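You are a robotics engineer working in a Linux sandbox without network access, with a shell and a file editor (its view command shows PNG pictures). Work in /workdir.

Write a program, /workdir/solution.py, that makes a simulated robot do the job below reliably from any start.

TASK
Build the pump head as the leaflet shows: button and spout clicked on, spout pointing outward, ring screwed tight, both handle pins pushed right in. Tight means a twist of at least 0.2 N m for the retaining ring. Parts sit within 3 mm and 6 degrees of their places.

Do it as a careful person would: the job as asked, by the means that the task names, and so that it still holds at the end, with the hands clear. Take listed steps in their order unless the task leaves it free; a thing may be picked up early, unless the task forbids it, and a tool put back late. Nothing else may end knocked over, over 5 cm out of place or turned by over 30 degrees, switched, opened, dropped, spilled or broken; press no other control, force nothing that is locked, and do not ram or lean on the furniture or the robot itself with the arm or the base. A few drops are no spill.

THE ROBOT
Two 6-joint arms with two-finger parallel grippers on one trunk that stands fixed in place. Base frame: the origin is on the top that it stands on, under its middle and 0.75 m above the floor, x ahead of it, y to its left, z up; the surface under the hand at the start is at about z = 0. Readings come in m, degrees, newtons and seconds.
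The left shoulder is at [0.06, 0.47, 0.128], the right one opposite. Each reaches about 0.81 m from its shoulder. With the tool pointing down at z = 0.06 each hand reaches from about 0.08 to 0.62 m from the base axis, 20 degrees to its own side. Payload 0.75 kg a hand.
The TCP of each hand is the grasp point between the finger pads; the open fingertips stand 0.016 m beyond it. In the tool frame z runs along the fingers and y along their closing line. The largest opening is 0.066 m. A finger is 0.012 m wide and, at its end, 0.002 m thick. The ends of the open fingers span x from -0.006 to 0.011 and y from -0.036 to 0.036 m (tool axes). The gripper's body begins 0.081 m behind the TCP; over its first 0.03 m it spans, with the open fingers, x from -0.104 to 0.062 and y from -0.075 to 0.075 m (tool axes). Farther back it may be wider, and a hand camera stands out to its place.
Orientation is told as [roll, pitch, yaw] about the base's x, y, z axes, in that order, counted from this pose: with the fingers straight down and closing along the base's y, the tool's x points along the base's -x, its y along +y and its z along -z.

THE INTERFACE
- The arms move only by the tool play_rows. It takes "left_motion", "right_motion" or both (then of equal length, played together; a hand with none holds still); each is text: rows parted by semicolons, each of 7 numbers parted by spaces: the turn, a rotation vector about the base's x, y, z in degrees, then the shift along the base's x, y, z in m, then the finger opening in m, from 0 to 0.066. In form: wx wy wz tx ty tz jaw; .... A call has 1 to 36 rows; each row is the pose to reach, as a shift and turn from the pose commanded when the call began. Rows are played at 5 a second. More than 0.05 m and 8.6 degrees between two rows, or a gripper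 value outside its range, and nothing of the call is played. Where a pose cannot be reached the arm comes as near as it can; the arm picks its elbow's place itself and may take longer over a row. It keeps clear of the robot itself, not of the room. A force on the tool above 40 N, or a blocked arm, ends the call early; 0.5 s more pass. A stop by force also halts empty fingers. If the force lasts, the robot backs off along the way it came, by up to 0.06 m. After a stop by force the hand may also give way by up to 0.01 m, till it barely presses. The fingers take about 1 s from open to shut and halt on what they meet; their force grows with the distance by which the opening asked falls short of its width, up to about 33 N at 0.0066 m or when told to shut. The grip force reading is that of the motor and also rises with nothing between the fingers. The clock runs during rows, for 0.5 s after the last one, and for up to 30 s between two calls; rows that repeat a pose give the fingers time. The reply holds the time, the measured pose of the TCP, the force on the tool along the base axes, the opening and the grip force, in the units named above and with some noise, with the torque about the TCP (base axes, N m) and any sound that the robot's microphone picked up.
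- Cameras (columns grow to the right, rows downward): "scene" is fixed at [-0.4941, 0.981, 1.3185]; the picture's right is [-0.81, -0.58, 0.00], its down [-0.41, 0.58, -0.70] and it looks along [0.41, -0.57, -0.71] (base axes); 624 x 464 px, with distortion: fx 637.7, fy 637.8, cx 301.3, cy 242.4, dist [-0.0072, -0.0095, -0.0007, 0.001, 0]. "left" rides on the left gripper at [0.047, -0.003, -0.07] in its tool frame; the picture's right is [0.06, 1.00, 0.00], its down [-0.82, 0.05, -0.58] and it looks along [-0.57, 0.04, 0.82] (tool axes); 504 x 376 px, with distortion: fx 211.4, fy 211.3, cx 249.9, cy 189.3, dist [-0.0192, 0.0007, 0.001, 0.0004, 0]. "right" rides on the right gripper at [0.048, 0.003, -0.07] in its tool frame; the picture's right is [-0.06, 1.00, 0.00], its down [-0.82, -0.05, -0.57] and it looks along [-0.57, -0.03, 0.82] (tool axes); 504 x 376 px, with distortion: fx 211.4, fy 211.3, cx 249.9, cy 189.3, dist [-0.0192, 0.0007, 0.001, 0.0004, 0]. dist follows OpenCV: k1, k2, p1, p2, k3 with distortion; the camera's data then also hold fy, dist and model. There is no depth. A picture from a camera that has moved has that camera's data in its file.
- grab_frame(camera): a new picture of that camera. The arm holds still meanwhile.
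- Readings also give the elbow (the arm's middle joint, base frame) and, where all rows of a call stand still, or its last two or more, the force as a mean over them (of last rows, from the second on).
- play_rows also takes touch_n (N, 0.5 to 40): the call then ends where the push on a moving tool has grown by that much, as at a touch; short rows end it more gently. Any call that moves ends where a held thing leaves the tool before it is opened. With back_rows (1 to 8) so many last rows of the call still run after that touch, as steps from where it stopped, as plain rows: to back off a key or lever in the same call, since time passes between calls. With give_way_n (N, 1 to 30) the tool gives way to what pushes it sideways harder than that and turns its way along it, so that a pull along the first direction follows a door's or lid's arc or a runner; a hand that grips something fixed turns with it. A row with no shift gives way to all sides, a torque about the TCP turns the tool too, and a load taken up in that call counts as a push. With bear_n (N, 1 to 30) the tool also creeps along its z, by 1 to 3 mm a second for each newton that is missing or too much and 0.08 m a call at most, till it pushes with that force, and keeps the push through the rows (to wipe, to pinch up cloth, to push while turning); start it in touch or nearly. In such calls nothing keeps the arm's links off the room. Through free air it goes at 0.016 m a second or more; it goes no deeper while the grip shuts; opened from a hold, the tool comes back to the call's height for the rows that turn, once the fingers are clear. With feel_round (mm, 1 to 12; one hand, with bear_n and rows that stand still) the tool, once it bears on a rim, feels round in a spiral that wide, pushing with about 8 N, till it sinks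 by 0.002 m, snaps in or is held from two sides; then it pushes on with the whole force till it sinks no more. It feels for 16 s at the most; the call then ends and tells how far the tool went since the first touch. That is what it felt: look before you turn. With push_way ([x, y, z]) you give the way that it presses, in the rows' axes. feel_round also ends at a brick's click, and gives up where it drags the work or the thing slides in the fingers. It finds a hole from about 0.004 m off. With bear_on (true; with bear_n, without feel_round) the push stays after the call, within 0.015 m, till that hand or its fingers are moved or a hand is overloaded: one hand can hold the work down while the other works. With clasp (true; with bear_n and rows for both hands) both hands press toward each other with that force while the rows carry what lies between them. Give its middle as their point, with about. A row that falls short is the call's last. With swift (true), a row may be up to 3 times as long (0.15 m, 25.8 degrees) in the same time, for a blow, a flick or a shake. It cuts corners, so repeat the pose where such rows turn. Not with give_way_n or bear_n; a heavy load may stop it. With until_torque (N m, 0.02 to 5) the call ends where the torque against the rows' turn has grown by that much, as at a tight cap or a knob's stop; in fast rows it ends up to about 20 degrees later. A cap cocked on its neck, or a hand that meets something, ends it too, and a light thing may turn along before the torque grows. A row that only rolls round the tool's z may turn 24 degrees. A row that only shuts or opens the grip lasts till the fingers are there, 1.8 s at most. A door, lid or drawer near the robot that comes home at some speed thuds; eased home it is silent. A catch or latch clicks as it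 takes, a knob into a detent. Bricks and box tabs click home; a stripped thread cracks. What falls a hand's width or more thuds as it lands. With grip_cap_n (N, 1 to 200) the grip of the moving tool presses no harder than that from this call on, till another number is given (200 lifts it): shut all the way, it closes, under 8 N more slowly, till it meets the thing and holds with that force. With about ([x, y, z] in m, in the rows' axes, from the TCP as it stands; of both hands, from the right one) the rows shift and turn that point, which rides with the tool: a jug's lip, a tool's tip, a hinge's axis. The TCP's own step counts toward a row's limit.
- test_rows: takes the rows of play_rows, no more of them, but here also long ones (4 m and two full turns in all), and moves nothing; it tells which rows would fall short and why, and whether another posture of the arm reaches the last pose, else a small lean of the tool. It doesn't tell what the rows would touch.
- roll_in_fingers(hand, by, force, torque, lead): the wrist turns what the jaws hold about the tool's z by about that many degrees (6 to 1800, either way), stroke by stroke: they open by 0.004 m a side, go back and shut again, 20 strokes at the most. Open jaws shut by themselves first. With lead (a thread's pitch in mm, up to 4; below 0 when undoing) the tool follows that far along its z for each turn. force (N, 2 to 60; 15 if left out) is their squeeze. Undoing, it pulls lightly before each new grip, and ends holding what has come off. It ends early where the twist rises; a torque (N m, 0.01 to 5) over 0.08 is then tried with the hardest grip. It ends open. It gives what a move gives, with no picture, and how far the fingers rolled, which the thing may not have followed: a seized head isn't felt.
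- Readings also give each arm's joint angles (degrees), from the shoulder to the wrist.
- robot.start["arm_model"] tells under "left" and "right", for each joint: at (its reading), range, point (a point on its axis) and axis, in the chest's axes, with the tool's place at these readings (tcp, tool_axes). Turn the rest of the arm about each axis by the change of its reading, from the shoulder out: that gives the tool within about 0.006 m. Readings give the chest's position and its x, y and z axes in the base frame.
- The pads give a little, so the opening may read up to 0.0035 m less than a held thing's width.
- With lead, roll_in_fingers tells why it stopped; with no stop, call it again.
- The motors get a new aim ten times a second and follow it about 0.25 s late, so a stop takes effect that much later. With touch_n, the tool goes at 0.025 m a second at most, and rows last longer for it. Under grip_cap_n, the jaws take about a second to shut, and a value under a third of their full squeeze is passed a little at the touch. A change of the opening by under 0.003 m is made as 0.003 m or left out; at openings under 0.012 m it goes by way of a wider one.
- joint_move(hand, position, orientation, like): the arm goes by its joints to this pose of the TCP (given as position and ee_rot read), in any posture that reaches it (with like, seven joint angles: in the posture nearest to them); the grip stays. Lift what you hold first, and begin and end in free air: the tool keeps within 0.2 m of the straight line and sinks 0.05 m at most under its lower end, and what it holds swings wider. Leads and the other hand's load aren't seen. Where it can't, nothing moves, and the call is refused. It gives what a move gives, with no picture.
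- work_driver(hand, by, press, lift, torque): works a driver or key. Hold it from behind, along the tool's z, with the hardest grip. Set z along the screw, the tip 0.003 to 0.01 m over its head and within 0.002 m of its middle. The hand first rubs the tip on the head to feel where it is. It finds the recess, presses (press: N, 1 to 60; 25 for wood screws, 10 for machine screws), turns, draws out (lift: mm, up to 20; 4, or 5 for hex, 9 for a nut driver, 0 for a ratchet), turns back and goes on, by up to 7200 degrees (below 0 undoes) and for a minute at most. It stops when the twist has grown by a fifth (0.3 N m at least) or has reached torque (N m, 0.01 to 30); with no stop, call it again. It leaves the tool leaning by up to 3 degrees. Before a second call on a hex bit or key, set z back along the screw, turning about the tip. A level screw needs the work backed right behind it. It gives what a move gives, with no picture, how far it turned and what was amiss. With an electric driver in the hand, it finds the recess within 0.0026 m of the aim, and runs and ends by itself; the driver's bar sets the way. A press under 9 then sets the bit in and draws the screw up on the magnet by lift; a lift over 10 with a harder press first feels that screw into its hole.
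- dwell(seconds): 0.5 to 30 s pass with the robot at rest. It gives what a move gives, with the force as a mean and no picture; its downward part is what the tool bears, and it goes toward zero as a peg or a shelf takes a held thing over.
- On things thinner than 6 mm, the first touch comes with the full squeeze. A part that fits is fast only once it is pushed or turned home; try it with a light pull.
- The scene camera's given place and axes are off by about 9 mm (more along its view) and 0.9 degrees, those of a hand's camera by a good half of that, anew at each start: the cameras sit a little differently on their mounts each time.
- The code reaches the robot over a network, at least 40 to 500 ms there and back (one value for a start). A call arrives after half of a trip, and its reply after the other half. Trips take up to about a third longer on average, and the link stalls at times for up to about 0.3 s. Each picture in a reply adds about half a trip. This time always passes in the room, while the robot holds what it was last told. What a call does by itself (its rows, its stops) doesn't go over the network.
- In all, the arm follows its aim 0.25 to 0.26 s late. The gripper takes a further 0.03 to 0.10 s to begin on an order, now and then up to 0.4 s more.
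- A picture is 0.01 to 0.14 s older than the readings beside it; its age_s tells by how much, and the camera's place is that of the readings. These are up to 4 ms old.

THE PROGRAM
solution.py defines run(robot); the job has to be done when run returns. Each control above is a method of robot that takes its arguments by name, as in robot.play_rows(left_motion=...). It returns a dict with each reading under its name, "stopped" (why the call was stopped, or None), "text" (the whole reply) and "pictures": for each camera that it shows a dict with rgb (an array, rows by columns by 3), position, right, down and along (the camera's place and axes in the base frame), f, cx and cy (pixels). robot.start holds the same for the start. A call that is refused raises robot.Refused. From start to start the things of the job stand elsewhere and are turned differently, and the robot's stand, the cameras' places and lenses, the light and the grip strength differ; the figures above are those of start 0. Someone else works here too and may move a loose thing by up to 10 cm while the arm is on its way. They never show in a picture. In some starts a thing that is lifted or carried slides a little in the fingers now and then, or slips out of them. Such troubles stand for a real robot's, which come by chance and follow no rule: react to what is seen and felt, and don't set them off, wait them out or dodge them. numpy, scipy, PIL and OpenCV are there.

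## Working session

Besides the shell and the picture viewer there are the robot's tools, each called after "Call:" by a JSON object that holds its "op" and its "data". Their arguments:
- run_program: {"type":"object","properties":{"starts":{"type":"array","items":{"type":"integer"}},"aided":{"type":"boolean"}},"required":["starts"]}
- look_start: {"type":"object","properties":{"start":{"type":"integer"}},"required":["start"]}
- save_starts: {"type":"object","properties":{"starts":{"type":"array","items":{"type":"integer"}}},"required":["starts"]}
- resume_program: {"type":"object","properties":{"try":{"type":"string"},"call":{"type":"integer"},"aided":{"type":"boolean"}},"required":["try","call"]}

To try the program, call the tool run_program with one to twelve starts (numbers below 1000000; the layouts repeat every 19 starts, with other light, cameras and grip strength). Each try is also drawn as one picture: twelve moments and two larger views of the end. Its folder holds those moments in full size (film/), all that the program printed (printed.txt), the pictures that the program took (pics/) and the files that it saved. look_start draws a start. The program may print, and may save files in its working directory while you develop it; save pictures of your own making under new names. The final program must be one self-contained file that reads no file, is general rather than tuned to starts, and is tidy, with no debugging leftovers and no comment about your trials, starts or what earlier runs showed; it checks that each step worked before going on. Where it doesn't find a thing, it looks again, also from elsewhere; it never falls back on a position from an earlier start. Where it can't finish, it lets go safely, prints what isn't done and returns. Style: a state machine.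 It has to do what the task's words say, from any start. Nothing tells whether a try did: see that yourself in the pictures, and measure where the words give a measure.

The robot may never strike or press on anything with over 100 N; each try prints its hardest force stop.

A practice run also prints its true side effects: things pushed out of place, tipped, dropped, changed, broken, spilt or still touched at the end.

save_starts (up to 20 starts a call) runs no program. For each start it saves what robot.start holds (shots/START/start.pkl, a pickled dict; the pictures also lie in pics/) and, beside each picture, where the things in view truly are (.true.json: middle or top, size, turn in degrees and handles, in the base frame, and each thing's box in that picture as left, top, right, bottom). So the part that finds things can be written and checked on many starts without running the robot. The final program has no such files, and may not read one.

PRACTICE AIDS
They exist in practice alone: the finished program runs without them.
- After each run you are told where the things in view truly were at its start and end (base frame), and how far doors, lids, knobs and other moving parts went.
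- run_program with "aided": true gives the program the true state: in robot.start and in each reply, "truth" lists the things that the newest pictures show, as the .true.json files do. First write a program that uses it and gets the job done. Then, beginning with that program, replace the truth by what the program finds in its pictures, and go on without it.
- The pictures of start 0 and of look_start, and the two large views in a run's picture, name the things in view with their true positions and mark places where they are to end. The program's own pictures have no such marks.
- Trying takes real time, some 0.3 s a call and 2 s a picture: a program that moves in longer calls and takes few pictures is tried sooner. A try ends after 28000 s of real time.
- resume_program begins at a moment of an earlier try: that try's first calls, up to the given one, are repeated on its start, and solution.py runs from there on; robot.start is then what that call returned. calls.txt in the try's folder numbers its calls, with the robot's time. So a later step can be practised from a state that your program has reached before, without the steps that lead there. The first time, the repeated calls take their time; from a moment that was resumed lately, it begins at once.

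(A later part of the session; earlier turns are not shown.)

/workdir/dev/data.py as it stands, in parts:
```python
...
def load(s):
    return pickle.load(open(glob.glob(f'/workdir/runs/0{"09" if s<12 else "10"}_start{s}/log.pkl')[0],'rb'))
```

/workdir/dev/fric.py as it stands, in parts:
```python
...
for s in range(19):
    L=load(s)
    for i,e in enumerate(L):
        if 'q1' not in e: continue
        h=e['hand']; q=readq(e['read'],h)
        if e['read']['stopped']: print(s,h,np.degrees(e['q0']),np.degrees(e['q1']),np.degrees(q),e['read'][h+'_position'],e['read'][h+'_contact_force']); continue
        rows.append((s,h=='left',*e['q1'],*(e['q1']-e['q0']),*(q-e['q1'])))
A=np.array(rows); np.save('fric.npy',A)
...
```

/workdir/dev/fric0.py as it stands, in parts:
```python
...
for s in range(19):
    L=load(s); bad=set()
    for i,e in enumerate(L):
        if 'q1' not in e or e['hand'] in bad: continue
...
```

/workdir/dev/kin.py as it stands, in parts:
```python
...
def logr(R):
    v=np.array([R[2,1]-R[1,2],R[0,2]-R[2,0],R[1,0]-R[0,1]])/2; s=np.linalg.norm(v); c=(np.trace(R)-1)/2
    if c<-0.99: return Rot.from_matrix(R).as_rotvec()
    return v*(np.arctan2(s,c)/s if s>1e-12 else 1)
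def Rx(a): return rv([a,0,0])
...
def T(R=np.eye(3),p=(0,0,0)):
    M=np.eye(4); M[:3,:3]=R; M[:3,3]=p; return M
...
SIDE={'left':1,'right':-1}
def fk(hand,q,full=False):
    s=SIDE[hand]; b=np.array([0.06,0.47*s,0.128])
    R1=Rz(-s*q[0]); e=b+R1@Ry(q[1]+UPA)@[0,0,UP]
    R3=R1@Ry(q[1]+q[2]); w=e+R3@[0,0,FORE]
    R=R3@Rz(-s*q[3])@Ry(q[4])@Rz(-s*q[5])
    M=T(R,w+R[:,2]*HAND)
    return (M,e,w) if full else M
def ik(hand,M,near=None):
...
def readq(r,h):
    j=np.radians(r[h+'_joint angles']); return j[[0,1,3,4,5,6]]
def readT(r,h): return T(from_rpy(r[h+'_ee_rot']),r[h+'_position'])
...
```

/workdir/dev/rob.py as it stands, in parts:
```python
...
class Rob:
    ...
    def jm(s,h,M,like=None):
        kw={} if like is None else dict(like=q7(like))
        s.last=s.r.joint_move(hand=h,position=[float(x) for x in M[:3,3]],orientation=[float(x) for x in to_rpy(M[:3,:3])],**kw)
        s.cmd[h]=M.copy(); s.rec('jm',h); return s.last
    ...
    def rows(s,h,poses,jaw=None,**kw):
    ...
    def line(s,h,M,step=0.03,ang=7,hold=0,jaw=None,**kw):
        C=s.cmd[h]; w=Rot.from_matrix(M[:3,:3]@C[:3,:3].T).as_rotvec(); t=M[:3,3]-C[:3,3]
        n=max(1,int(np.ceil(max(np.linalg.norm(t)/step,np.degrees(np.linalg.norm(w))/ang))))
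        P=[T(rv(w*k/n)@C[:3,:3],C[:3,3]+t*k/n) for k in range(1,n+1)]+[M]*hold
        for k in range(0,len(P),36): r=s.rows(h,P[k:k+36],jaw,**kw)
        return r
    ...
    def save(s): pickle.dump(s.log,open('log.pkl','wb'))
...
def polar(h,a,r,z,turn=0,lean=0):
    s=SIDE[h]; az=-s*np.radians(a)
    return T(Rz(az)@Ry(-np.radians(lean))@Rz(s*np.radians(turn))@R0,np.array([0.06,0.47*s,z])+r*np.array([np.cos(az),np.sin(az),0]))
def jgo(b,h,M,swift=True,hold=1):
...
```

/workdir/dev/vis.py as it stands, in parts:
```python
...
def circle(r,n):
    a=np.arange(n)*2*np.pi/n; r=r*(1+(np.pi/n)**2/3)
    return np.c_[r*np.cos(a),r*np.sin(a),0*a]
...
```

```bash
cd /workdir/dev
python3 - <<'EOF'
import re
s=open('fric.py').read()
s=s.replace("    L=load(s)\n","    L=load(s); bad=set()\n").replace("        if e['read']['stopped']: print(s,h,np.degrees(e['q0']),np.degrees(e['q1']),np.degrees(q),e['read'][h+'_position'],e['read'][h+'_contact_force']); continue\n","        if e['q1'][0]>np.radians(76.2) or e['read']['stopped'] or np.abs(np.degrees(q-e['q1'])).max()>6: bad.add(h)\n        if h in bad or not (i+1<len(L) and L[i+1]['kind']=='pic'): continue\n")
open('fric.py','w').write(s)
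EOF
python3 fric.py 2>&1 | grep -v Warn | grep -v "ret = "
```

```text
  arrmean = um.true_divide(arrmean, div, out=arrmean,
  print('   per start bias',np.array([r[k&(A[:,0]==s)&(A[:,1]==hand)].mean() for s in range(19)]))
  print('   per start fric',np.array([-(r*sg[:,j])[k&(A[:,0]==s)&(A[:,1]==hand)].mean() for s in range(19)]))
joint 1 266 [ 0.02 -0.16] rms 0.18
   per start bias [ 0.03 -0.07 -0.01  0.02  0.1  -0.01  0.02  0.06  0.04 -0.01 -0.11 -0.17 -0.04 -0.06 -0.03 -0.11  0.06  0.03  0.02]
   per start fric [ 0.02 -0.19 -0.05  0.01 -0.1   0.07  0.04  0.02  0.07  0.01 -0.03  0.05 -0.05  0.08  0.08 -0.2  -0.06 -0.03  0.04]
   per start bias [-0.01  0.12  0.04  0.    0.04 -0.06 -0.06  0.09 -0.07 -0.01 -0.03  0.02  0.04  0.04 -0.01  0.17  0.   -0.06  0.  ]
   per start fric [-0.02 -0.    0.01 -0.   -0.08  0.14  0.05 -0.   -0.05 -0.02  0.02  0.07  0.1   0.1  -0.02 -0.   -0.15 -0.03  0.14]
joint 2 338 [ 7.47  1.14 -6.67  0.2  -8.18 -0.58  7.37 -0.04] rms 0.21
   per start bias [ 0.06  0.07  0.04  0.08  0.05  0.02  0.06 -0.05 -0.05  0.08  0.01  0.08 -0.03 -0.07 -0.05  0.07 -0.09 -0.11 -0.1 ]
   per start fric [ 0.02 -0.04 -0.06  0.05  0.09  0.04 -0.09  0.01  0.06  0.02  0.01 -0.07 -0.   -0.03  0.11 -0.18 -0.03  0.12  0.04]
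   per start bias [-0.05 -0.03 -0.03  0.13 -0.04  0.    0.01  0.15 -0.09 -0.05 -0.12 -0.07  0.09 -0.01 -0.07  0.14 -0.05 -0.07  0.1 ]
   per start fric [ 0.03  0.06  0.07 -0.13 -0.04 -0.05  0.2  -0.2   0.02 -0.05 -0.1   0.    0.05  0.1   0.13 -0.11  0.06 -0.01 -0.11]
joint 3 499 [-3.12  3.56  0.48  2.6  -3.16 -0.51] rms 0.36
   per start bias [-0.12 -0.14 -0.09 -0.   -0.07  0.03 -0.05  0.15  0.12 -0.04 -0.15 -0.04 -0.01  0.12  0.08 -0.   -0.01  0.06 -0.04]
   per start fric [ 0.01 -0.04  0.03  0.    0.   -0.02  0.08  0.07  0.05 -0.16  0.08 -0.14 -0.13  0.17 -0.08 -0.02  0.1   0.05  0.17]
   per start bias [ 0.03 -0.03 -0.03 -0.18  0.29 -0.01  0.12  0.01  0.15  0.02  0.26  0.14  0.01 -0.02  0.14 -0.31 -0.09  0.09  0.  ]
   per start fric [-0.01  0.12  0.04 -0.19 -0.21 -0.01  0.14 -0.12 -0.06  0.05  0.11 -0.08 -0.09  0.02 -0.04  0.08  0.07  0.14 -0.19]
joint 4 0 [0. 0.] rms nan
   per start bias [nan nan nan nan nan nan nan nan nan nan nan nan nan nan nan nan nan nan nan]
   per start fric [nan nan nan nan nan nan nan nan nan nan nan nan nan nan nan nan nan nan nan]
   per start bias [nan nan nan nan nan nan nan nan nan nan nan nan nan nan nan nan nan nan nan]
   per start fric [nan nan nan nan nan nan nan nan nan nan nan nan nan nan nan nan nan nan nan]
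joint 5 461 [ 0.09  0.22 -0.26  0.34] rms 0.26
   per start bias [ 0.07  0.1   0.   -0.   -0.01 -0.05 -0.   -0.14 -0.08 -0.05  0.09 -0.01  0.13 -0.07 -0.07 -0.    0.04 -0.02  0.1 ]
   per start fric [-0.    0.04 -0.03  0.04 -0.09 -0.03  0.03 -0.13 -0.04 -0.17  0.12 -0.05  0.1   0.06 -0.04 -0.05  0.1  -0.02  0.21]
   per start bias [-0.05  0.11  0.04  0.08 -0.16  0.   -0.03 -0.2  -0.07  0.09 -0.13 -0.13 -0.02  0.03 -0.05  0.08  0.04 -0.02  0.01]
   per start fric [-0.05  0.11  0.09 -0.17 -0.13 -0.04  0.09 -0.09 -0.09  0.07  0.11 -0.09 -0.04 -0.12  0.02  0.02 -0.05  0.06 -0.07]
joint 6 275 [-0.01 -0.27] rms 0.22
   per start bias [ 0.08 -0.09 -0.02 -0.07  0.16 -0.07  0.09  0.09  0.06 -0.12 -0.09 -0.14 -0.05 -0.04 -0.05 -0.05  0.06 -0.01  0.01]
   per start fric [-0.01 -0.04  0.03 -0.1  -0.04  0.13 -0.06  0.06  0.03 -0.01  0.13  0.03 -0.2   0.07 -0.03 -0.08 -0.08 -0.07 -0.14]
   per start bias [-0.04  0.1   0.03 -0.09  0.07 -0.1  -0.01  0.02 -0.01  0.06 -0.12  0.03  0.02  0.09  0.14  0.19 -0.08 -0.04 -0.03]
   per start fric [-0.07 -0.   -0.05  0.07  0.14  0.1   0.04 -0.07 -0.01  0.03  0.13 -0.03 -0.11  0.06  0.01  0.08 -0.08  0.04  0.09]
```

```bash
cd /workdir; cat > solution.py <<'EOF'
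import sys,time; sys.path.insert(0,'/workdir/dev')
from rob import *
def run(robot):
    b=Rob(robot); rng=np.random.default_rng(int(robot.start['left_position'][0]*1e4))
    park=lambda h:polar(h,5,0.24,0.24)
    for h in SIDE: b.jm(h,park(h),ik(h,park(h)))
    h='left' if rng.random()<0.5 else 'right'
    def go(Q,tag,**k):
        b.rows(h,[fk(h,q) for q in Q]); b.log[-1].update(tag=tag,Q=np.array(Q),**k); return b.q(h)
    d=np.radians([2,3.5,3,2,2,2])
    for r,z,lean,side in ((0.2,0.13,0,0),(0.3,0.12,0,0),(0.3,0.3,0,0),(0.3,0.12,35,20),(0.4,0.12,0,0),(0.4,0.12,-20,0),(0.4,0.25,0,0),(0.5,0.12,60,0),(0.5,0.12,30,-25),(0.55,0.12,0,0),(0.5,0.12,0,0)):
        M=polar(h,63,r,z,0,lean); M[:3,:3]=M[:3,:3]@Rx(np.radians(side)); jgo(b,h,M,False); q=ik(h,M,b.q(h))
        sg=rng.choice([-1,1],6); sg[2]=-sg[1]; ed=[]
        for s in (sg,-sg):
            go([q+s*d*0.5,q+s*d,q+s*d],'away'); ed.append(go([q+s*d*k for k in (0.75,0.5,0.25,0,0)],'edge',sign=-s)-q)
    bias=(ed[0]+ed[1])/2; dead=np.abs(ed[0]-ed[1])/2; home=q
    q=go([b.q(h)-bias],'centre')
    for i in range(150):
        s=np.where(rng.random(6)<0.5+np.clip((home-q)/np.radians(3),-0.5,0.5),1,-1)
        A=s*(dead*0.8+np.radians([0.7,1.2,1.0,0.7,0.7,0.7])*rng.random(6)); n=1+i%3
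        q2=go([q-bias+A]*n+[q-bias+s*np.maximum(abs(A)-dead,0)],'pulse',A=A,n=n,before=q,dead=dead,bias=bias); q=q2
    b.save()
EOF
```

```text
(no output)
```

Call:
{"op": "run_program", "data": {"starts": [0,1,2,4,21,26], "aided": true}}

```text
start 0: the program ran to its end; ended at 308 s after 208 calls; force stops 0; side effects: none; picture: runs/012_start0/film.png
truly, at the start (base frame, m): pump housing middle [0.306, 0.055, 0.027], turned 120.0 degrees; air valve middle [0.263, 0.2, 0.025], turned -98.0 degrees; pump spring middle [0.101, -0.021, 0.017], turned 37.0 degrees; pump bellows middle [0.163, -0.34, 0.023], turned 129.0 degrees; carrying handle middle [0.314, -0.136, 0.008], turned 21.0 degrees; handle pin middle [0.316, 0.246, 0.016], turned 93.0 degrees; handle pin middle [0.316, 0.171, 0.016], turned 93.0 degrees; pump button middle [0.065, -0.188, 0.009], turned 158.0 degrees; retaining ring middle [0.267, -0.351, 0.01], turned 32.0 degrees; pouring spout middle [0.282, 0.349, 0.012], turned 70.0 degrees; leaflet middle [0.558, 0.028, 0.133], turned -95.0 degrees
truly, at the end (base frame, m): pump housing middle [0.306, 0.055, 0.027], turned 120.0 degrees; air valve middle [0.263, 0.2, 0.025], turned -98.0 degrees; pump spring middle [0.101, -0.021, 0.017], turned 37.0 degrees; pump bellows middle [0.163, -0.34, 0.023], turned 129.0 degrees; carrying handle middle [0.314, -0.136, 0.008], turned 21.0 degrees; handle pin middle [0.316, 0.246, 0.016], turned 93.0 degrees; handle pin middle [0.316, 0.171, 0.016], turned 93.0 degrees; pump button middle [0.065, -0.188, 0.009], turned 158.0 degrees; retaining ring middle [0.267, -0.351, 0.01], turned 32.0 degrees; pouring spout middle [0.282, 0.349, 0.012], turned 70.0 degrees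; leaflet middle [0.558, 0.028, 0.133], turned -95.0 degrees

start 1: the program ran to its end; ended at 311 s after 208 calls; force stops 0; side effects: none; picture: runs/012_start1/film.png
truly, at the start (base frame, m): pump housing middle [0.363, 0.033, 0.027], turned 8.0 degrees; air valve middle [0.46, 0.136, 0.017], turned 148.0 degrees; pump spring middle [0.472, 0.187, 0.017], turned -45.0 degrees; pump bellows middle [0.179, -0.298, 0.023], turned -104.0 degrees; carrying handle middle [0.375, -0.138, 0.008], turned 86.0 degrees; handle pin middle [0.366, 0.296, 0.016], turned 93.0 degrees; handle pin middle [0.366, 0.221, 0.016], turned 93.0 degrees; pump button middle [0.155, -0.181, 0.009], turned -115.0 degrees; retaining ring middle [0.258, -0.139, 0.01], turned -103.0 degrees; pouring spout middle [0.291, 0.333, 0.015], turned -24.0 degrees; leaflet middle [0.624, 0.007, 0.133], turned -93.0 degrees
truly, at the end (base frame, m): pump housing middle [0.363, 0.033, 0.027], turned 8.0 degrees; air valve middle [0.46, 0.136, 0.017], turned 148.0 degrees; pump spring middle [0.472, 0.187, 0.017], turned -45.0 degrees; pump bellows middle [0.179, -0.298, 0.023], turned -104.0 degrees; carrying handle middle [0.375, -0.138, 0.008], turned 86.0 degrees; handle pin middle [0.366, 0.296, 0.016], turned 93.0 degrees; handle pin middle [0.366, 0.221, 0.016], turned 93.0 degrees; pump button middle [0.155, -0.181, 0.009], turned -115.0 degrees; retaining ring middle [0.258, -0.139, 0.01], turned -103.0 degrees; pouring spout middle [0.291, 0.333, 0.015], turned -24.0 degrees; leaflet middle [0.624, 0.007, 0.133], turned -93.0 degrees

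start 2: the program ran to its end; ended at 261 s after 208 calls; force stops 1, the hardest at 40 N; side effects: none; picture: runs/012_start2/film.png
truly, at the start (base frame, m): pump housing middle [0.272, 0.025, 0.027], turned 107.0 degrees; air valve middle [0.453, -0.009, 0.017], turned 157.0 degrees; pump spring middle [0.405, -0.001, 0.017], turned -123.0 degrees; pump bellows middle [0.451, -0.103, 0.023], turned -85.0 degrees; carrying handle middle [0.326, -0.176, 0.008], turned -87.0 degrees; handle pin middle [0.366, 0.246, 0.016], turned 93.0 degrees; handle pin middle [0.366, 0.171, 0.016], turned 93.0 degrees; pump button middle [0.125, -0.08, 0.009], turned 162.0 degrees; retaining ring middle [0.301, -0.355, 0.01], turned 133.0 degrees; pouring spout middle [0.316, 0.365, 0.007], turned -5.0 degrees; leaflet middle [0.611, 0.04, 0.133], turned -90.0 degrees
truly, at the end (base frame, m): pump housing middle [0.19, -0.122, 0.027], turned 140.0 degrees; air valve middle [0.453, -0.009, 0.017], turned 157.0 degrees; pump spring middle [0.202, -0.198, 0.017], turned -136.0 degrees; pump bellows middle [0.451, -0.103, 0.023], turned -85.0 degrees; carrying handle middle [0.311, -0.31, 0.008], turned -69.0 degrees; handle pin middle [0.366, 0.246, 0.016], turned 93.0 degrees; handle pin middle [0.366, 0.171, 0.016], turned 93.0 degrees; pump button middle [0.123, -0.08, 0.009], turned 161.0 degrees; retaining ring middle [0.314, -0.399, 0.01], turned 134.0 degrees; pouring spout middle [0.316, 0.365, 0.007], turned -5.0 degrees; bezel ring middle [0.369, 0.59, 0.006], turned -90.0 degrees; leaflet middle [0.611, 0.04, 0.133], turned -90.0 degrees

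start 4: the program crashed; ended at 141 s after 91 calls; force stops 0; side effects: none; picture: runs/012_start4/film.png
truly, at the start (base frame, m): pump housing middle [0.251, 0.019, 0.027], turned -162.0 degrees; air valve middle [0.448, 0.151, 0.017], turned 93.0 degrees; pump spring middle [0.443, 0.255, 0.017], turned -100.0 degrees; pump bellows middle [0.189, -0.279, 0.023], turned 105.0 degrees; carrying handle middle [0.376, -0.186, 0.008], turned 180.0 degrees; handle pin middle [0.366, 0.246, 0.016], turned 93.0 degrees; handle pin middle [0.366, 0.171, 0.016], turned 93.0 degrees; pump button middle [0.148, -0.152, 0.009], turned 45.0 degrees; retaining ring middle [0.289, -0.298, 0.01], turned 61.0 degrees; pouring spout middle [0.224, 0.321, 0.007], turned 3.0 degrees; leaflet middle [0.607, -0.027, 0.133], turned -93.0 degrees
truly, at the end (base frame, m): pump housing middle [0.251, 0.019, 0.027], turned -162.0 degrees; air valve middle [0.448, 0.151, 0.017], turned 93.0 degrees; pump spring middle [0.443, 0.255, 0.017], turned -100.0 degrees; pump bellows middle [0.189, -0.279, 0.023], turned 105.0 degrees; carrying handle middle [0.376, -0.186, 0.008], turned 180.0 degrees; handle pin middle [0.366, 0.246, 0.016], turned 93.0 degrees; handle pin middle [0.366, 0.171, 0.016], turned 93.0 degrees; pump button middle [0.148, -0.152, 0.009], turned 45.0 degrees; retaining ring middle [0.289, -0.298, 0.01], turned 61.0 degrees; pouring spout middle [0.224, 0.321, 0.007], turned 3.0 degrees; bezel ring middle [0.369, 0.59, 0.006], turned -90.0 degrees; push button middle [0.274, 0.636, 0.008], turned -90.0 degrees; bezel ring middle [0.369, 0.675, 0.006], turned -90.0 degrees; leaflet middle [0.607, -0.027, 0.133], turned -93.0 degrees
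Traceback (most recent call last):
  File "solution.py", line 21, in run
    q2=go([q-bias+A]*n+[q-bias+s*np.maximum(abs(A)-dead,0)],'pulse',A=A,n=n,before=q,dead=dead,bias=bias); q=q2
  File "solution.py", line 9, in go
    b.rows(h,[fk(h,q) for q in Q]); b.log[-1].update(tag=tag,Q=np.array(Q),**k); return b.q(h)
    ~~~~~~^^^^^^^^^^^^^^^^^^^^^^^^
  File "/workdir/dev/rob.py", line 24, in rows
    s.last=s.r.play_rows(**{h+'_motion':';'.join(txt)},**kw)
           ~~~~~~~~~~~~~^^^^^^^^^^^^^^^^^^^^^^^^^^^^^^^^^^^^
Refused: row 1 steps farther than a row can; nothing moved

start 21: the program ran to its end; ended at 268 s after 208 calls; force stops 0; side effects: none; picture: runs/012_start21/film.png
truly, at the start (base frame, m): pump housing middle [0.272, 0.025, 0.027], turned 107.0 degrees; air valve middle [0.453, -0.009, 0.017], turned 157.0 degrees; pump spring middle [0.405, -0.001, 0.017], turned -123.0 degrees; pump bellows middle [0.451, -0.103, 0.023], turned -85.0 degrees; carrying handle middle [0.326, -0.176, 0.008], turned -87.0 degrees; handle pin middle [0.366, 0.246, 0.016], turned 93.0 degrees; handle pin middle [0.366, 0.171, 0.016], turned 93.0 degrees; pump button middle [0.125, -0.08, 0.009], turned 162.0 degrees; retaining ring middle [0.301, -0.355, 0.01], turned 133.0 degrees; pouring spout middle [0.316, 0.365, 0.007], turned -5.0 degrees; leaflet middle [0.611, 0.04, 0.133], turned -90.0 degrees
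truly, at the end (base frame, m): pump housing middle [0.272, 0.025, 0.027], turned 107.0 degrees; air valve middle [0.453, -0.009, 0.017], turned 157.0 degrees; pump spring middle [0.405, -0.001, 0.017], turned -123.0 degrees; pump bellows middle [0.451, -0.103, 0.023], turned -85.0 degrees; carrying handle middle [0.326, -0.176, 0.008], turned -87.0 degrees; handle pin middle [0.366, 0.246, 0.016], turned 93.0 degrees; handle pin middle [0.366, 0.171, 0.016], turned 93.0 degrees; pump button middle [0.125, -0.08, 0.009], turned 162.0 degrees; retaining ring middle [0.301, -0.355, 0.01], turned 133.0 degrees; pouring spout middle [0.316, 0.365, 0.007], turned -5.0 degrees; leaflet middle [0.611, 0.04, 0.133], turned -90.0 degrees

start 26: the program crashed; ended at 128 s after 97 calls; force stops 0; side effects: none; picture: runs/012_start26/film.png
truly, at the start (base frame, m): pump housing middle [0.102, -0.154, 0.027], turned 111.0 degrees; air valve middle [0.377, -0.177, 0.017], turned 158.0 degrees; pump spring middle [0.152, 0.081, 0.017], turned -98.0 degrees; pump bellows middle [0.308, -0.487, 0.023], turned -149.0 degrees; carrying handle middle [0.421, -0.294, 0.008], turned 85.0 degrees; handle pin middle [0.366, 0.046, 0.016], turned 93.0 degrees; handle pin middle [0.366, -0.029, 0.016], turned 93.0 degrees; pump button middle [0.303, -0.314, 0.009], turned 144.0 degrees; retaining ring middle [0.216, -0.47, 0.01], turned 77.0 degrees; pouring spout middle [0.328, 0.144, 0.012], turned 39.0 degrees; bezel ring middle [0.369, 0.475, 0.006], turned -90.0 degrees; bezel ring middle [0.369, 0.39, 0.006], turned -90.0 degrees; leaflet middle [0.623, 0.75, 0.133], turned -90.0 degrees
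truly, at the end (base frame, m): pump housing middle [0.102, -0.154, 0.027], turned 111.0 degrees; air valve middle [0.377, -0.177, 0.017], turned 158.0 degrees; pump spring middle [0.152, 0.081, 0.017], turned -98.0 degrees; pump bellows middle [0.308, -0.487, 0.023], turned -149.0 degrees; carrying handle middle [0.421, -0.294, 0.008], turned 85.0 degrees; handle pin middle [0.366, 0.046, 0.016], turned 93.0 degrees; handle pin middle [0.366, -0.029, 0.016], turned 93.0 degrees; pump button middle [0.303, -0.314, 0.009], turned 144.0 degrees; retaining ring middle [0.216, -0.47, 0.01], turned 77.0 degrees; pouring spout middle [0.328, 0.144, 0.012], turned 39.0 degrees; bezel ring middle [0.369, 0.475, 0.006], turned -90.0 degrees; bezel ring middle [0.369, 0.39, 0.006], turned -90.0 degrees; leaflet middle [0.597, -0.071, 0.133], turned -85.0 degrees
Traceback (most recent call last):
  File "solution.py", line 21, in run
    q2=go([q-bias+A]*n+[q-bias+s*np.maximum(abs(A)-dead,0)],'pulse',A=A,n=n,before=q,dead=dead,bias=bias); q=q2
  File "solution.py", line 9, in go
    b.rows(h,[fk(h,q) for q in Q]); b.log[-1].update(tag=tag,Q=np.array(Q),**k); return b.q(h)
    ~~~~~~^^^^^^^^^^^^^^^^^^^^^^^^
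  File "/workdir/dev/rob.py", line 24, in rows
    s.last=s.r.play_rows(**{h+'_motion':';'.join(txt)},**kw)
           ~~~~~~~~~~~~~^^^^^^^^^^^^^^^^^^^^^^^^^^^^^^^^^^^^
Refused: row 1 steps farther than a row can; nothing moved
```

```bash
cd /workdir/dev; cat > fric2.py <<'EOF'
import sys; sys.path.insert(0,'/workdir/dev')
from rob import *
np.set_printoptions(precision=2,suppress=True,linewidth=220)
for s in (0,1,2,21):
    L=pickle.load(open(f'/workdir/runs/012_start{s}/log.pkl','rb')); E=[e for e in L if e.get('tag')=='edge']; h=E[0]['hand']; print(s,h)
    for a,b in zip(E[::2],E[1::2]):
        q=a['Q'][-1]; ea,eb=[np.degrees(readq(e['read'],h)-q) for e in (a,b)]
        if s in (0,2): print(np.degrees(q).round(),'bias',(ea+eb)/2,'dead',(eb-ea)/2*a['sign'])
    P=[e for e in L if e.get('tag')=='pulse']
    print('dead',np.degrees(P[0]['dead']),'bias',np.degrees(P[0]['bias']))
    for e in P[:12:1] if s==2 else []: print(e['n'],np.degrees(e['A']),np.degrees(readq(e['read'],h)-e['before']))
    print('range',np.degrees(np.ptp([e['before'] for e in P],axis=0)))
EOF
python3 fric2.py
```

```text
0 left
[ 63. -27. 135.  -0.  72.  -0.] bias [ 0.1   0.57  0.32 -0.05  0.11  0.25] dead [0.3  0.7  0.45 0.05 0.25 0.25]
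[ 63.  -7. 119.  -0.  68.   0.] bias [ 0.1   0.86  0.38 -0.1   0.01  0.2 ] dead [0.2  0.9  0.45 0.1  0.3  0.1 ]
[ 63. -10.  87.  -0. 103.   0.] bias [0.05 0.81 0.38 0.   0.06 0.15] dead [0.15 0.95 0.55 0.1  0.25 0.15]
[ 43. -21. 142.  48.  43. -58.] bias [-0.05  0.63  0.26 -0.32  0.12  0.01] dead [0.2  0.75 0.5  0.1  0.15 0.05]
[63. 11. 97.  0. 72.  0.] bias [ 0.15  1.06  0.44 -0.1  -0.09  0.25] dead [ 0.25  1.1   0.45 -0.    0.15  0.35]
[63. 24. 79. -0. 96.  0.] bias [ 0.    1.37  0.32  0.05 -0.13  0.05] dead [0.2  1.2  0.5  0.05 0.15 0.15]
[63.  8. 75. -0. 96. -0.] bias [ 0.    1.13  0.48  0.   -0.06 -0.15] dead [0.1  1.05 0.4  0.2  0.4  0.15]
[ 63.   8. 123.   0. -11.  -0.] bias [ 0.1   1.09  0.37  0.75  0.24 -0.9 ] dead [0.1  1.1  0.6  0.95 0.2  0.9 ]
[ 75.  17.  97. -41.  50.  41.] bias [-0.05  1.26  0.45  0.22 -0.02 -0.14] dead [0.1  1.25 0.6  0.1  0.3  0.2 ]
[63. 44. 43.  0. 93. -0.] bias [-0.05  1.78  0.13  0.1   0.24 -0.05] dead [0.15 1.6  0.95 0.1  0.5  0.15]
[63. 30. 67.  0. 83. -0.] bias [ 0.    1.66  0.17 -0.05  0.17 -0.25] dead [0.2  1.35 0.7  0.15 0.45 0.25]
dead [0.2  1.35 0.7  0.15 0.45 0.25] bias [ 0.    1.66  0.17 -0.05  0.17 -0.25]
range [2.9 4.9 3.5 2.8 2.8 3.3]
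1 left
dead [0.25 1.15 0.3  0.3  0.25 0.2 ] bias [-0.05  1.66  0.07  0.    0.17 -0.3 ]
range [2.4 5.3 3.6 3.2 3.2 2.4]
2 right
[ 63. -27. 135.   0.  72.  -0.] bias [ 0.15  0.62  0.27 -0.05  0.06  0.1 ] dead [-0.15  0.65  0.4   0.05  0.4  -0.1 ]
[ 63.  -7. 119.   0.  68.   0.] bias [-0.15  0.91  0.28  0.    0.01 -0.2 ] dead [0.15 0.85 0.35 0.2  0.3  0.1 ]
[ 63. -10.  87.   0. 103.   0.] bias [ 0.05  1.01  0.13 -0.1   0.26 -0.05] dead [ 0.05  0.85  0.5  -0.    0.25  0.25]
[ 83. -21. 142. -48.  43.  58.] bias [ -6.95   1.98 -14.14  15.62  16.52 -18.41] dead [-1.   -0.9  -0.9  -1.1  -0.35 -1.05]
[63. 11. 97.  0. 72.  0.] bias [ -2.55   6.71 -15.86  -3.4   22.01   1.7 ] dead [0.05 1.25 0.65 0.1  0.35 0.2 ]
[63. 24. 79. -0. 96.  0.] bias [ -2.15   7.87 -15.93  -4.6   21.07   0.3 ] dead [0.25 1.1  0.35 0.2  0.25 0.1 ]
[63.  8. 75.  0. 96. -0.] bias [ -2.55  12.73 -24.72  -4.1   24.89  -0.25] dead [0.15 1.15 0.5  0.   0.25 0.05]
[ 63.   8. 123.   0. -11.  -0.] bias [ -3.35  -3.36 -11.58  -0.85  27.99   3.  ] dead [ 0.05  1.05  0.45  0.55  0.15 -0.4 ]
[ 51.  17.  97.  41.  50. -41.] bias [ -1.4    4.41 -17.85 -15.12  21.38  17.74] dead [0.15 1.1  0.4  0.1  0.3  0.1 ]
[63. 44. 43.  0. 93. -0.] bias [ -5.1    9.73 -23.42   7.6   20.94  -5.25] dead [-0.4  -0.55 -2.4  -0.4  -1.3  -0.15]
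[63. 30. 67.  0. 83. -0.] bias [-6.4   2.06 -9.78  7.65 14.57 -7.75] dead [0.2  1.15 0.35 0.05 0.45 0.05]
dead [0.2  1.15 0.35 0.05 0.45 0.05] bias [-6.4   2.06 -9.78  7.65 14.57 -7.75]
1 [ 0.52 -1.83  0.87 -0.59 -1.01  0.62] [ 0.4 -0.4  1.3 -0.4 -1.3  0.3]
2 [ 0.69 -1.84  0.44 -0.33 -0.52  0.06] [ 0.7 -1.1  0.7 -0.2 -0.6 -0.3]
3 [ 0.45 -1.65  0.49 -0.62 -0.94  0.07] [ 0.3 -1.   0.9 -0.5 -1.2 -0.6]
1 [ 0.16 -1.4   0.59 -0.25 -0.97  0.09] [ 0.1 -0.3  0.5 -0.1 -0.6 -0.5]
2 [ 0.83 -2.06  1.21 -0.28 -0.72  0.46] [ 0.6 -1.4  1.1  0.1 -0.3 -0.3]
3 [ 0.28 -1.76  0.64 -0.3  -0.68  0.45] [ 0.  -0.9  0.1  0.  -0.1 -0.5]
1 [ 0.33  2.05  0.7  -0.32 -0.86  0.53] [ 0.2  0.   0.8 -0.2 -0.4 -0.2]
2 [ 0.57  0.94  0.55 -0.13 -0.98  0.63] [ 0.5 -0.1  1.2  0.1 -0.8 -0.3]
3 [ 0.27  1.35  0.31 -0.24 -0.59  0.09] [ 0.1  0.   0.9 -0.1 -0.3 -1.1]
1 [ 0.66  1.57  0.76 -0.28 -0.71  0.54] [ 0.5 -0.1  1.5 -0.3 -0.3 -0.4]
2 [ 0.66  1.92  0.71 -0.25 -0.84  0.61] [ 0.5  0.   2.4 -0.5 -0.7 -0.8]
3 [ 0.34  1.82 -0.85 -0.66 -0.88  0.45] [ 0.1 -0.1  1.4 -0.9 -0.9 -1. ]
range [ 20.3  81.9 139.4  62.9  56.4  92.1]
21 left
dead [0.15 1.4  0.6  0.15 0.15 0.2 ] bias [ 0.05  1.41  0.57 -0.05 -0.23  0.  ]
range [2.4 3.6 3.7 2.9 4.6 2.8]
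```

```bash
cd /workdir/dev; cat > fric3.py <<'EOF'
import sys; sys.path.insert(0,'/workdir/dev')
from rob import *
np.set_printoptions(precision=2,suppress=True,linewidth=220)
W,H=330,260; img=np.full((H*3,W*6,3),255,np.uint8)
for row,s in enumerate((0,1,21)):
    L=pickle.load(open(f'/workdir/runs/012_start{s}/log.pkl','rb')); h='left'
    for e in L: e['q']=ik(h,readT(e['read'],h),readq(e['read'],h))
    d=np.degrees([e['q']-readq(e['read'],h) for e in L[-150:]]); print('ik-read',d.mean(0),d.std(0))
    o=[e['read'] for e in L[5:]]; print('idle arm noise', np.std(np.diff([r['right_joint angles'] for r in o],axis=0),0)/1.41,np.std(np.diff([r['right_position'] for r in o],axis=0),0)*1000/1.41,np.std(np.diff([r['right_ee_rot'] for r in o],axis=0),0)/1.41)
    E=[e for e in L if e.get('tag')=='edge']
    for a,b in zip(E[::2],E[1::2]):
        q=a['Q'][-1]; ea,eb=[np.degrees(e['q']-q) for e in (a,b)]
        if s!=1: print(np.degrees(q).round(),'bias',(ea+eb)/2,'dead',(eb-ea)/2*a['sign'])
    for a,e in zip(L,L[1:]):
        if e.get('tag')!='pulse': continue
        x=np.degrees(e['Q'][0]-a['q']); y=np.degrees(e['q']-a['q'])
        for j in range(6):
            k=[110,45,70,110,110,110][j]; c=[0,-1.5,-0.3,0,0,0][j]
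            cv2.circle(img,(int(j*W+W/2+(x[j]-c)*k),int(row*H+H/2-y[j]*k)),2,[(0,0,255),(0,160,0),(255,0,0)][e['n']-1],-1)
    for j in range(6):
        k=[110,45,70,110,110,110][j]; cv2.line(img,(j*W+5,row*H+H//2),(j*W+W-5,row*H+H//2),0)
        for t in np.arange(-3,3.1,0.5):
            if abs(t*k)<W/2: cv2.line(img,(int(j*W+W/2+t*k),row*H+H//2-4),(int(j*W+W/2+t*k),row*H+H//2+4),0)
            if abs(t*k)<H/2: cv2.line(img,(j*W+W//2-4,int(row*H+H/2+t*k)),(j*W+W//2+4,int(row*H+H/2+t*k)),0)
cv2.imwrite('/workdir/v/a.png',img)
EOF
python3 fric3.py
```

```text
ik-read [-0.   -0.02  0.05  0.   -0.07  0.05] [0.03 0.04 0.06 0.03 0.05 0.04]
idle arm noise [0.01 0.01 0.   0.   0.   0.   0.  ] [0.04 0.04 0.03] [0.   0.01 0.01]
[ 63. -27. 135.  -0.  72.  -0.] bias [ 0.12  0.52  0.36 -0.05  0.02  0.29] dead [0.28 0.71 0.46 0.05 0.25 0.22]
[ 63.  -7. 119.  -0.  68.   0.] bias [ 0.13  0.88  0.41 -0.1  -0.04  0.27] dead [0.19 0.89 0.48 0.11 0.27 0.15]
[ 63. -10.  87.  -0. 103.   0.] bias [ 0.08  0.8   0.43  0.01 -0.03  0.28] dead [0.17 0.94 0.54 0.1  0.2  0.15]
[ 43. -21. 142.  48.  43. -58.] bias [-0.    0.69  0.25 -0.2   0.05 -0.04] dead [0.22 0.74 0.46 0.1  0.09 0.03]
[63. 11. 97.  0. 72.  0.] bias [ 0.16  1.1   0.51 -0.15 -0.1   0.3 ] dead [ 0.27  1.09  0.47 -0.04  0.18  0.38]
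[63. 24. 79. -0. 96.  0.] bias [-0.03  1.37  0.38  0.03 -0.19  0.07] dead [0.21 1.2  0.51 0.03 0.13 0.17]
[63.  8. 75. -0. 96. -0.] bias [ 0.    1.13  0.5  -0.   -0.13 -0.1 ] dead [0.16 0.98 0.32 0.2  0.46 0.12]
[ 63.   8. 123.   0. -11.  -0.] bias [ 0.05  1.1   0.34  0.32  0.21 -0.52] dead [0.08 1.13 0.59 0.83 0.19 0.79]
[ 75.  17.  97. -41.  50.  41.] bias [-0.05  1.24  0.53  0.13 -0.13 -0.08] dead [0.09 1.27 0.58 0.13 0.35 0.21]
[63. 44. 43.  0. 93. -0.] bias [-0.06  1.79  0.16  0.1   0.15 -0.  ] dead [0.15 1.65 1.02 0.1  0.57 0.1 ]
[63. 30. 67.  0. 83. -0.] bias [-0.01  1.58  0.3  -0.01  0.12 -0.21] dead [0.2  1.36 0.7  0.12 0.44 0.29]
ik-read [-0.   -0.03  0.05 -0.   -0.08  0.05] [0.03 0.04 0.07 0.04 0.05 0.05]
idle arm noise [0.01 0.01 0.   0.01 0.01 0.01 0.01] [0.03 0.02 0.03] [0.01 0.01 0.01]
ik-read [ 0.   -0.02  0.05 -0.   -0.07  0.05] [0.03 0.05 0.07 0.03 0.06 0.05]
idle arm noise [0.   0.01 0.   0.01 0.   0.   0.  ] [0.03 0.02 0.03] [0.   0.01 0.  ]
[ 63. -27. 135.   0.  72.  -0.] bias [ 0.26  0.57  0.4  -0.2  -0.07  0.37] dead [ 0.09  0.75  0.59  0.11  0.06 -0.03]
[ 63.  -7. 119.  -0.  68.   0.] bias [-0.07  0.7   0.33 -0.   -0.03 -0.07] dead [0.23 0.87 0.52 0.   0.05 0.13]
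[ 63. -10.  87.   0. 103.   0.] bias [ 0.15  0.97  0.23 -0.1   0.1   0.28] dead [0.2  0.89 0.48 0.21 0.12 0.09]
[ 43. -21. 142.  48.  43. -58.] bias [-0.25  0.56  0.54  0.19  0.01 -0.53] dead [0.32 0.62 0.35 0.04 0.25 0.25]
[63. 11. 97. -0. 72.  0.] bias [ 0.05  1.1   0.42 -0.    0.03  0.05] dead [0.25 1.11 0.44 0.22 0.21 0.18]
[63. 24. 79. -0. 96.  0.] bias [ 0.03  1.36  0.26 -0.09  0.03  0.02] dead [0.14 1.14 0.43 0.18 0.25 0.02]
[63.  8. 75.  0. 96. -0.] bias [-0.02  1.07  0.49 -0.   -0.06  0.18] dead [0.07 1.01 0.41 0.01 0.2  0.33]
[ 63.   8. 123.   0. -11.  -0.] bias [ 0.05  1.04  0.51  0.38  0.05 -0.46] dead [0.13 0.9  0.43 0.4  0.23 0.41]
[ 75.  17.  97. -41.  50.  41.] bias [ 0.06  1.3   0.22  0.35  0.25 -0.18] dead [0.12 1.17 0.5  0.2  0.26 0.26]
[63. 44. 43.  0. 93. -0.] bias [0.06 1.72 0.24 0.01 0.04 0.11] dead [0.22 1.39 0.51 0.19 0.22 0.26]
[63. 30. 67. -0. 83. -0.] bias [ 0.05  1.38  0.66 -0.05 -0.28  0.1 ] dead [0.13 1.4  0.62 0.16 0.17 0.16]
```

View /workdir/v/a.png

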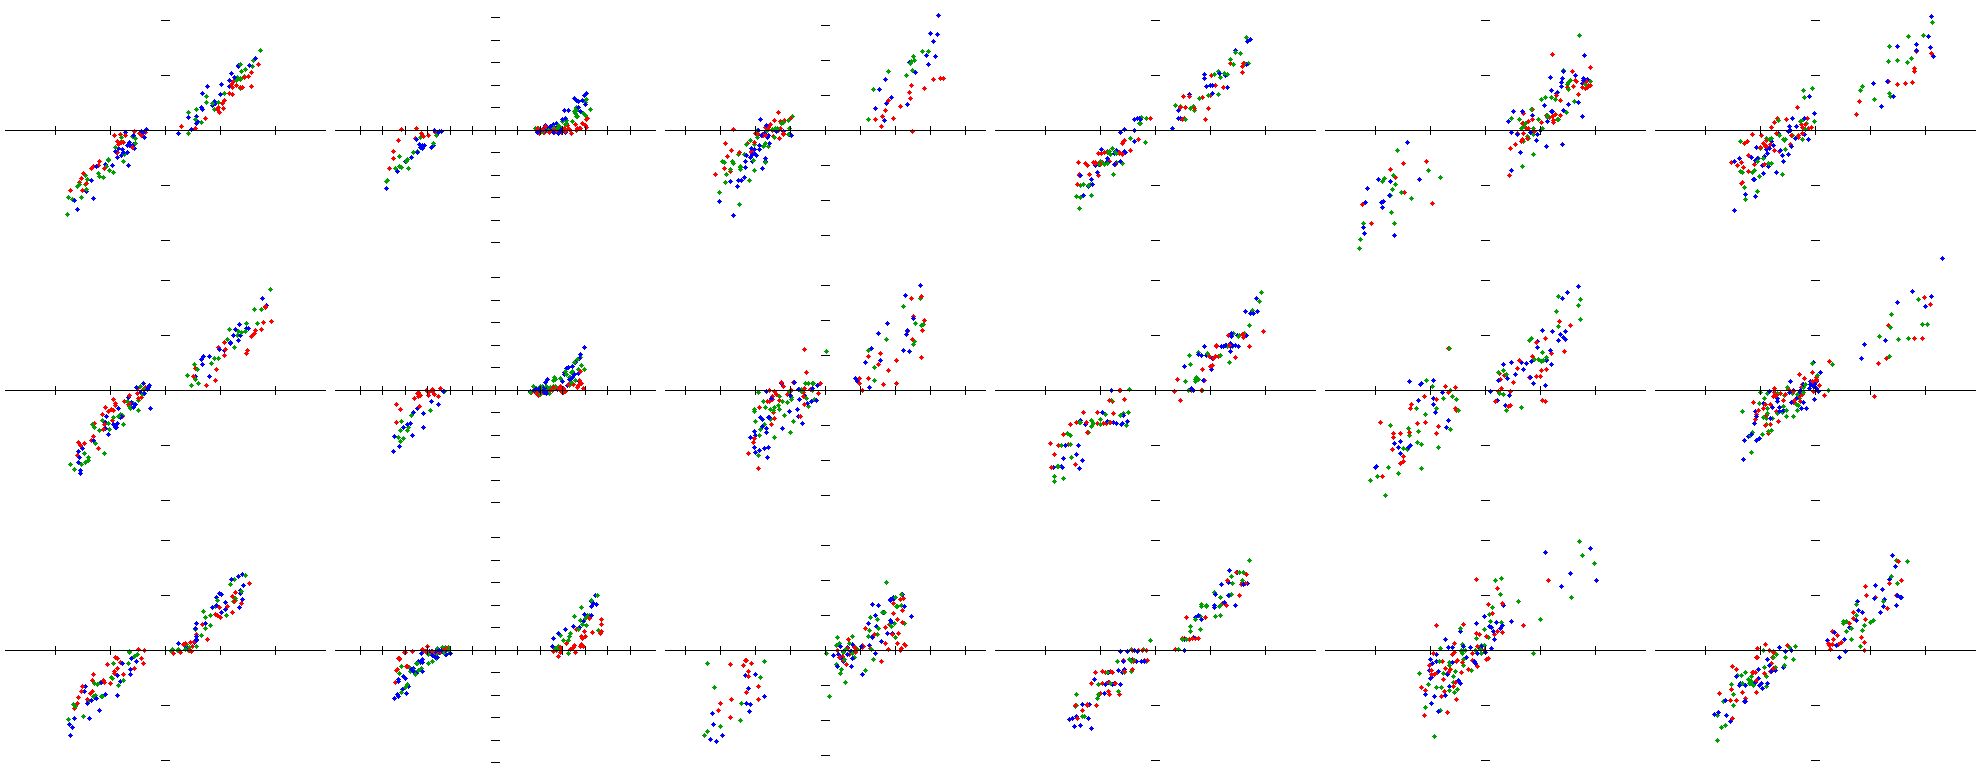

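```bash
cd /workdir/dev; cat >> kin.py <<'EOF'
def jac(h,q):
    M=fk(h,q); J=np.zeros((6,6))
    for j in range(6):
        N=fk(h,q+np.eye(6)[j]*1e-6); J[:,j]=np.r_[N[:3,3]-M[:3,3],logr(N[:3,:3]@M[:3,:3].T)]/1e-6
    return J
EOF
cat > fric4.py <<'EOF'
import sys; sys.path.insert(0,'/workdir/dev')
from rob import *
np.set_printoptions(precision=2,suppress=True,linewidth=220)
W,H=330,260; img=np.full((H*3,W*6,3),255,np.uint8)
for row,s in enumerate((0,1,21)):
    L=pickle.load(open(f'/workdir/runs/012_start{s}/log.pkl','rb')); h='left'; X=[];Y=[]
    for e in L:
        if 'tag' not in e: continue
        q=ik(h,readT(e['read'],h),readq(e['read'],h)); tau=jac(h,q).T@np.r_[e['read'][h+'_contact_force'],e['read'][h+'_torque']]
        X.append(np.degrees(q-e['Q'][-1])); Y.append(tau)
    X=np.array(X);Y=np.array(Y); R=[]
    for j in range(6):
        c=np.polyfit(X[-150:,j],Y[-150:,j],1); r=Y[-150:,j]-np.polyval(c,X[-150:,j]); R.append(r); print(j+1,c,'res %.3f'%r.std(),'sd x %.2f'%X[-150:,j].std(),'sd y %.2f'%Y[-150:,j].std())
        k=[200,45,100,200,200,200][j]; cx=[0,1.3,0.3,0,0,0][j]; ky=[40,12,25,150,100,300][j]
        for i,(x,y) in enumerate(zip(X[:,j],Y[:,j])): cv2.circle(img,(int(j*W+W/2+(x-cx)*k),int(row*H+H/2-y*ky)),2,(255,0,0) if i>44 else (0,0,255),-1)
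        cv2.line(img,(j*W+5,row*H+H//2),(j*W+W-5,row*H+H//2),0); cv2.line(img,(j*W+W//2,row*H+5),(j*W+W//2,row*H+H-5),0)
    print(np.corrcoef(R))
cv2.imwrite('/workdir/v/a.png',img)
EOF
python3 fric4.py
```

```text
1 [ 1.49 -0.02] res 0.252 sd x 0.08 sd y 0.28
2 [0.04 0.02] res 0.835 sd x 0.21 sd y 0.83
3 [ 3.17 -1.7 ] res 1.331 sd x 0.23 sd y 1.52
4 [ 0.15 -0.02] res 0.109 sd x 0.09 sd y 0.11
5 [ 1.   -0.43] res 0.841 sd x 0.19 sd y 0.86
6 [-0. -0.] res 0.021 sd x 0.14 sd y 0.02
[[ 1.    0.06  0.01  0.79  0.08  0.06]
 [ 0.06  1.    0.81  0.01  0.88  0.05]
 [ 0.01  0.81  1.   -0.02  0.79  0.  ]
 [ 0.79  0.01 -0.02  1.    0.01  0.22]
 [ 0.08  0.88  0.79  0.01  1.   -0.04]
 [ 0.06  0.05  0.    0.22 -0.04  1.  ]]
1 [ 0.4  -0.02] res 0.271 sd x 0.11 sd y 0.27
2 [-0.17  0.58] res 0.751 sd x 0.25 sd y 0.75
3 [ 0.37 -0.15] res 1.545 sd x 0.25 sd y 1.55
4 [ 0.2  -0.02] res 0.112 sd x 0.13 sd y 0.12
5 [ 2.25 -0.33] res 0.829 sd x 0.18 sd y 0.93
6 [ 0.03 -0.01] res 0.027 sd x 0.13 sd y 0.03
[[ 1.    0.11  0.06  0.88 -0.   -0.02]
 [ 0.11  1.    0.89  0.07  0.75 -0.03]
 [ 0.06  0.89  1.    0.01  0.87 -0.05]
 [ 0.88  0.07  0.01  1.   -0.04  0.05]
 [-0.    0.75  0.87 -0.04  1.   -0.05]
 [-0.02 -0.03 -0.05  0.05 -0.05  1.  ]]
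1 [ 0.45 -0.03] res 0.262 sd x 0.09 sd y 0.27
2 [-0.11  0.83] res 0.871 sd x 0.23 sd y 0.87
3 [0.9  0.28] res 1.699 sd x 0.26 sd y 1.71
4 [ 0.24 -0.  ] res 0.101 sd x 0.09 sd y 0.10
5 [2.16 0.18] res 0.920 sd x 0.18 sd y 1.00
6 [ 0.05 -0.  ] res 0.023 sd x 0.12 sd y 0.02
[[ 1.    0.04  0.08  0.87  0.02  0.02]
 [ 0.04  1.    0.92 -0.    0.83 -0.02]
 [ 0.08  0.92  1.    0.02  0.88 -0.01]
 [ 0.87 -0.    0.02  1.   -0.03  0.1 ]
 [ 0.02  0.83  0.88 -0.03  1.    0.03]
 [ 0.02 -0.02 -0.01  0.1   0.03  1.  ]]
```

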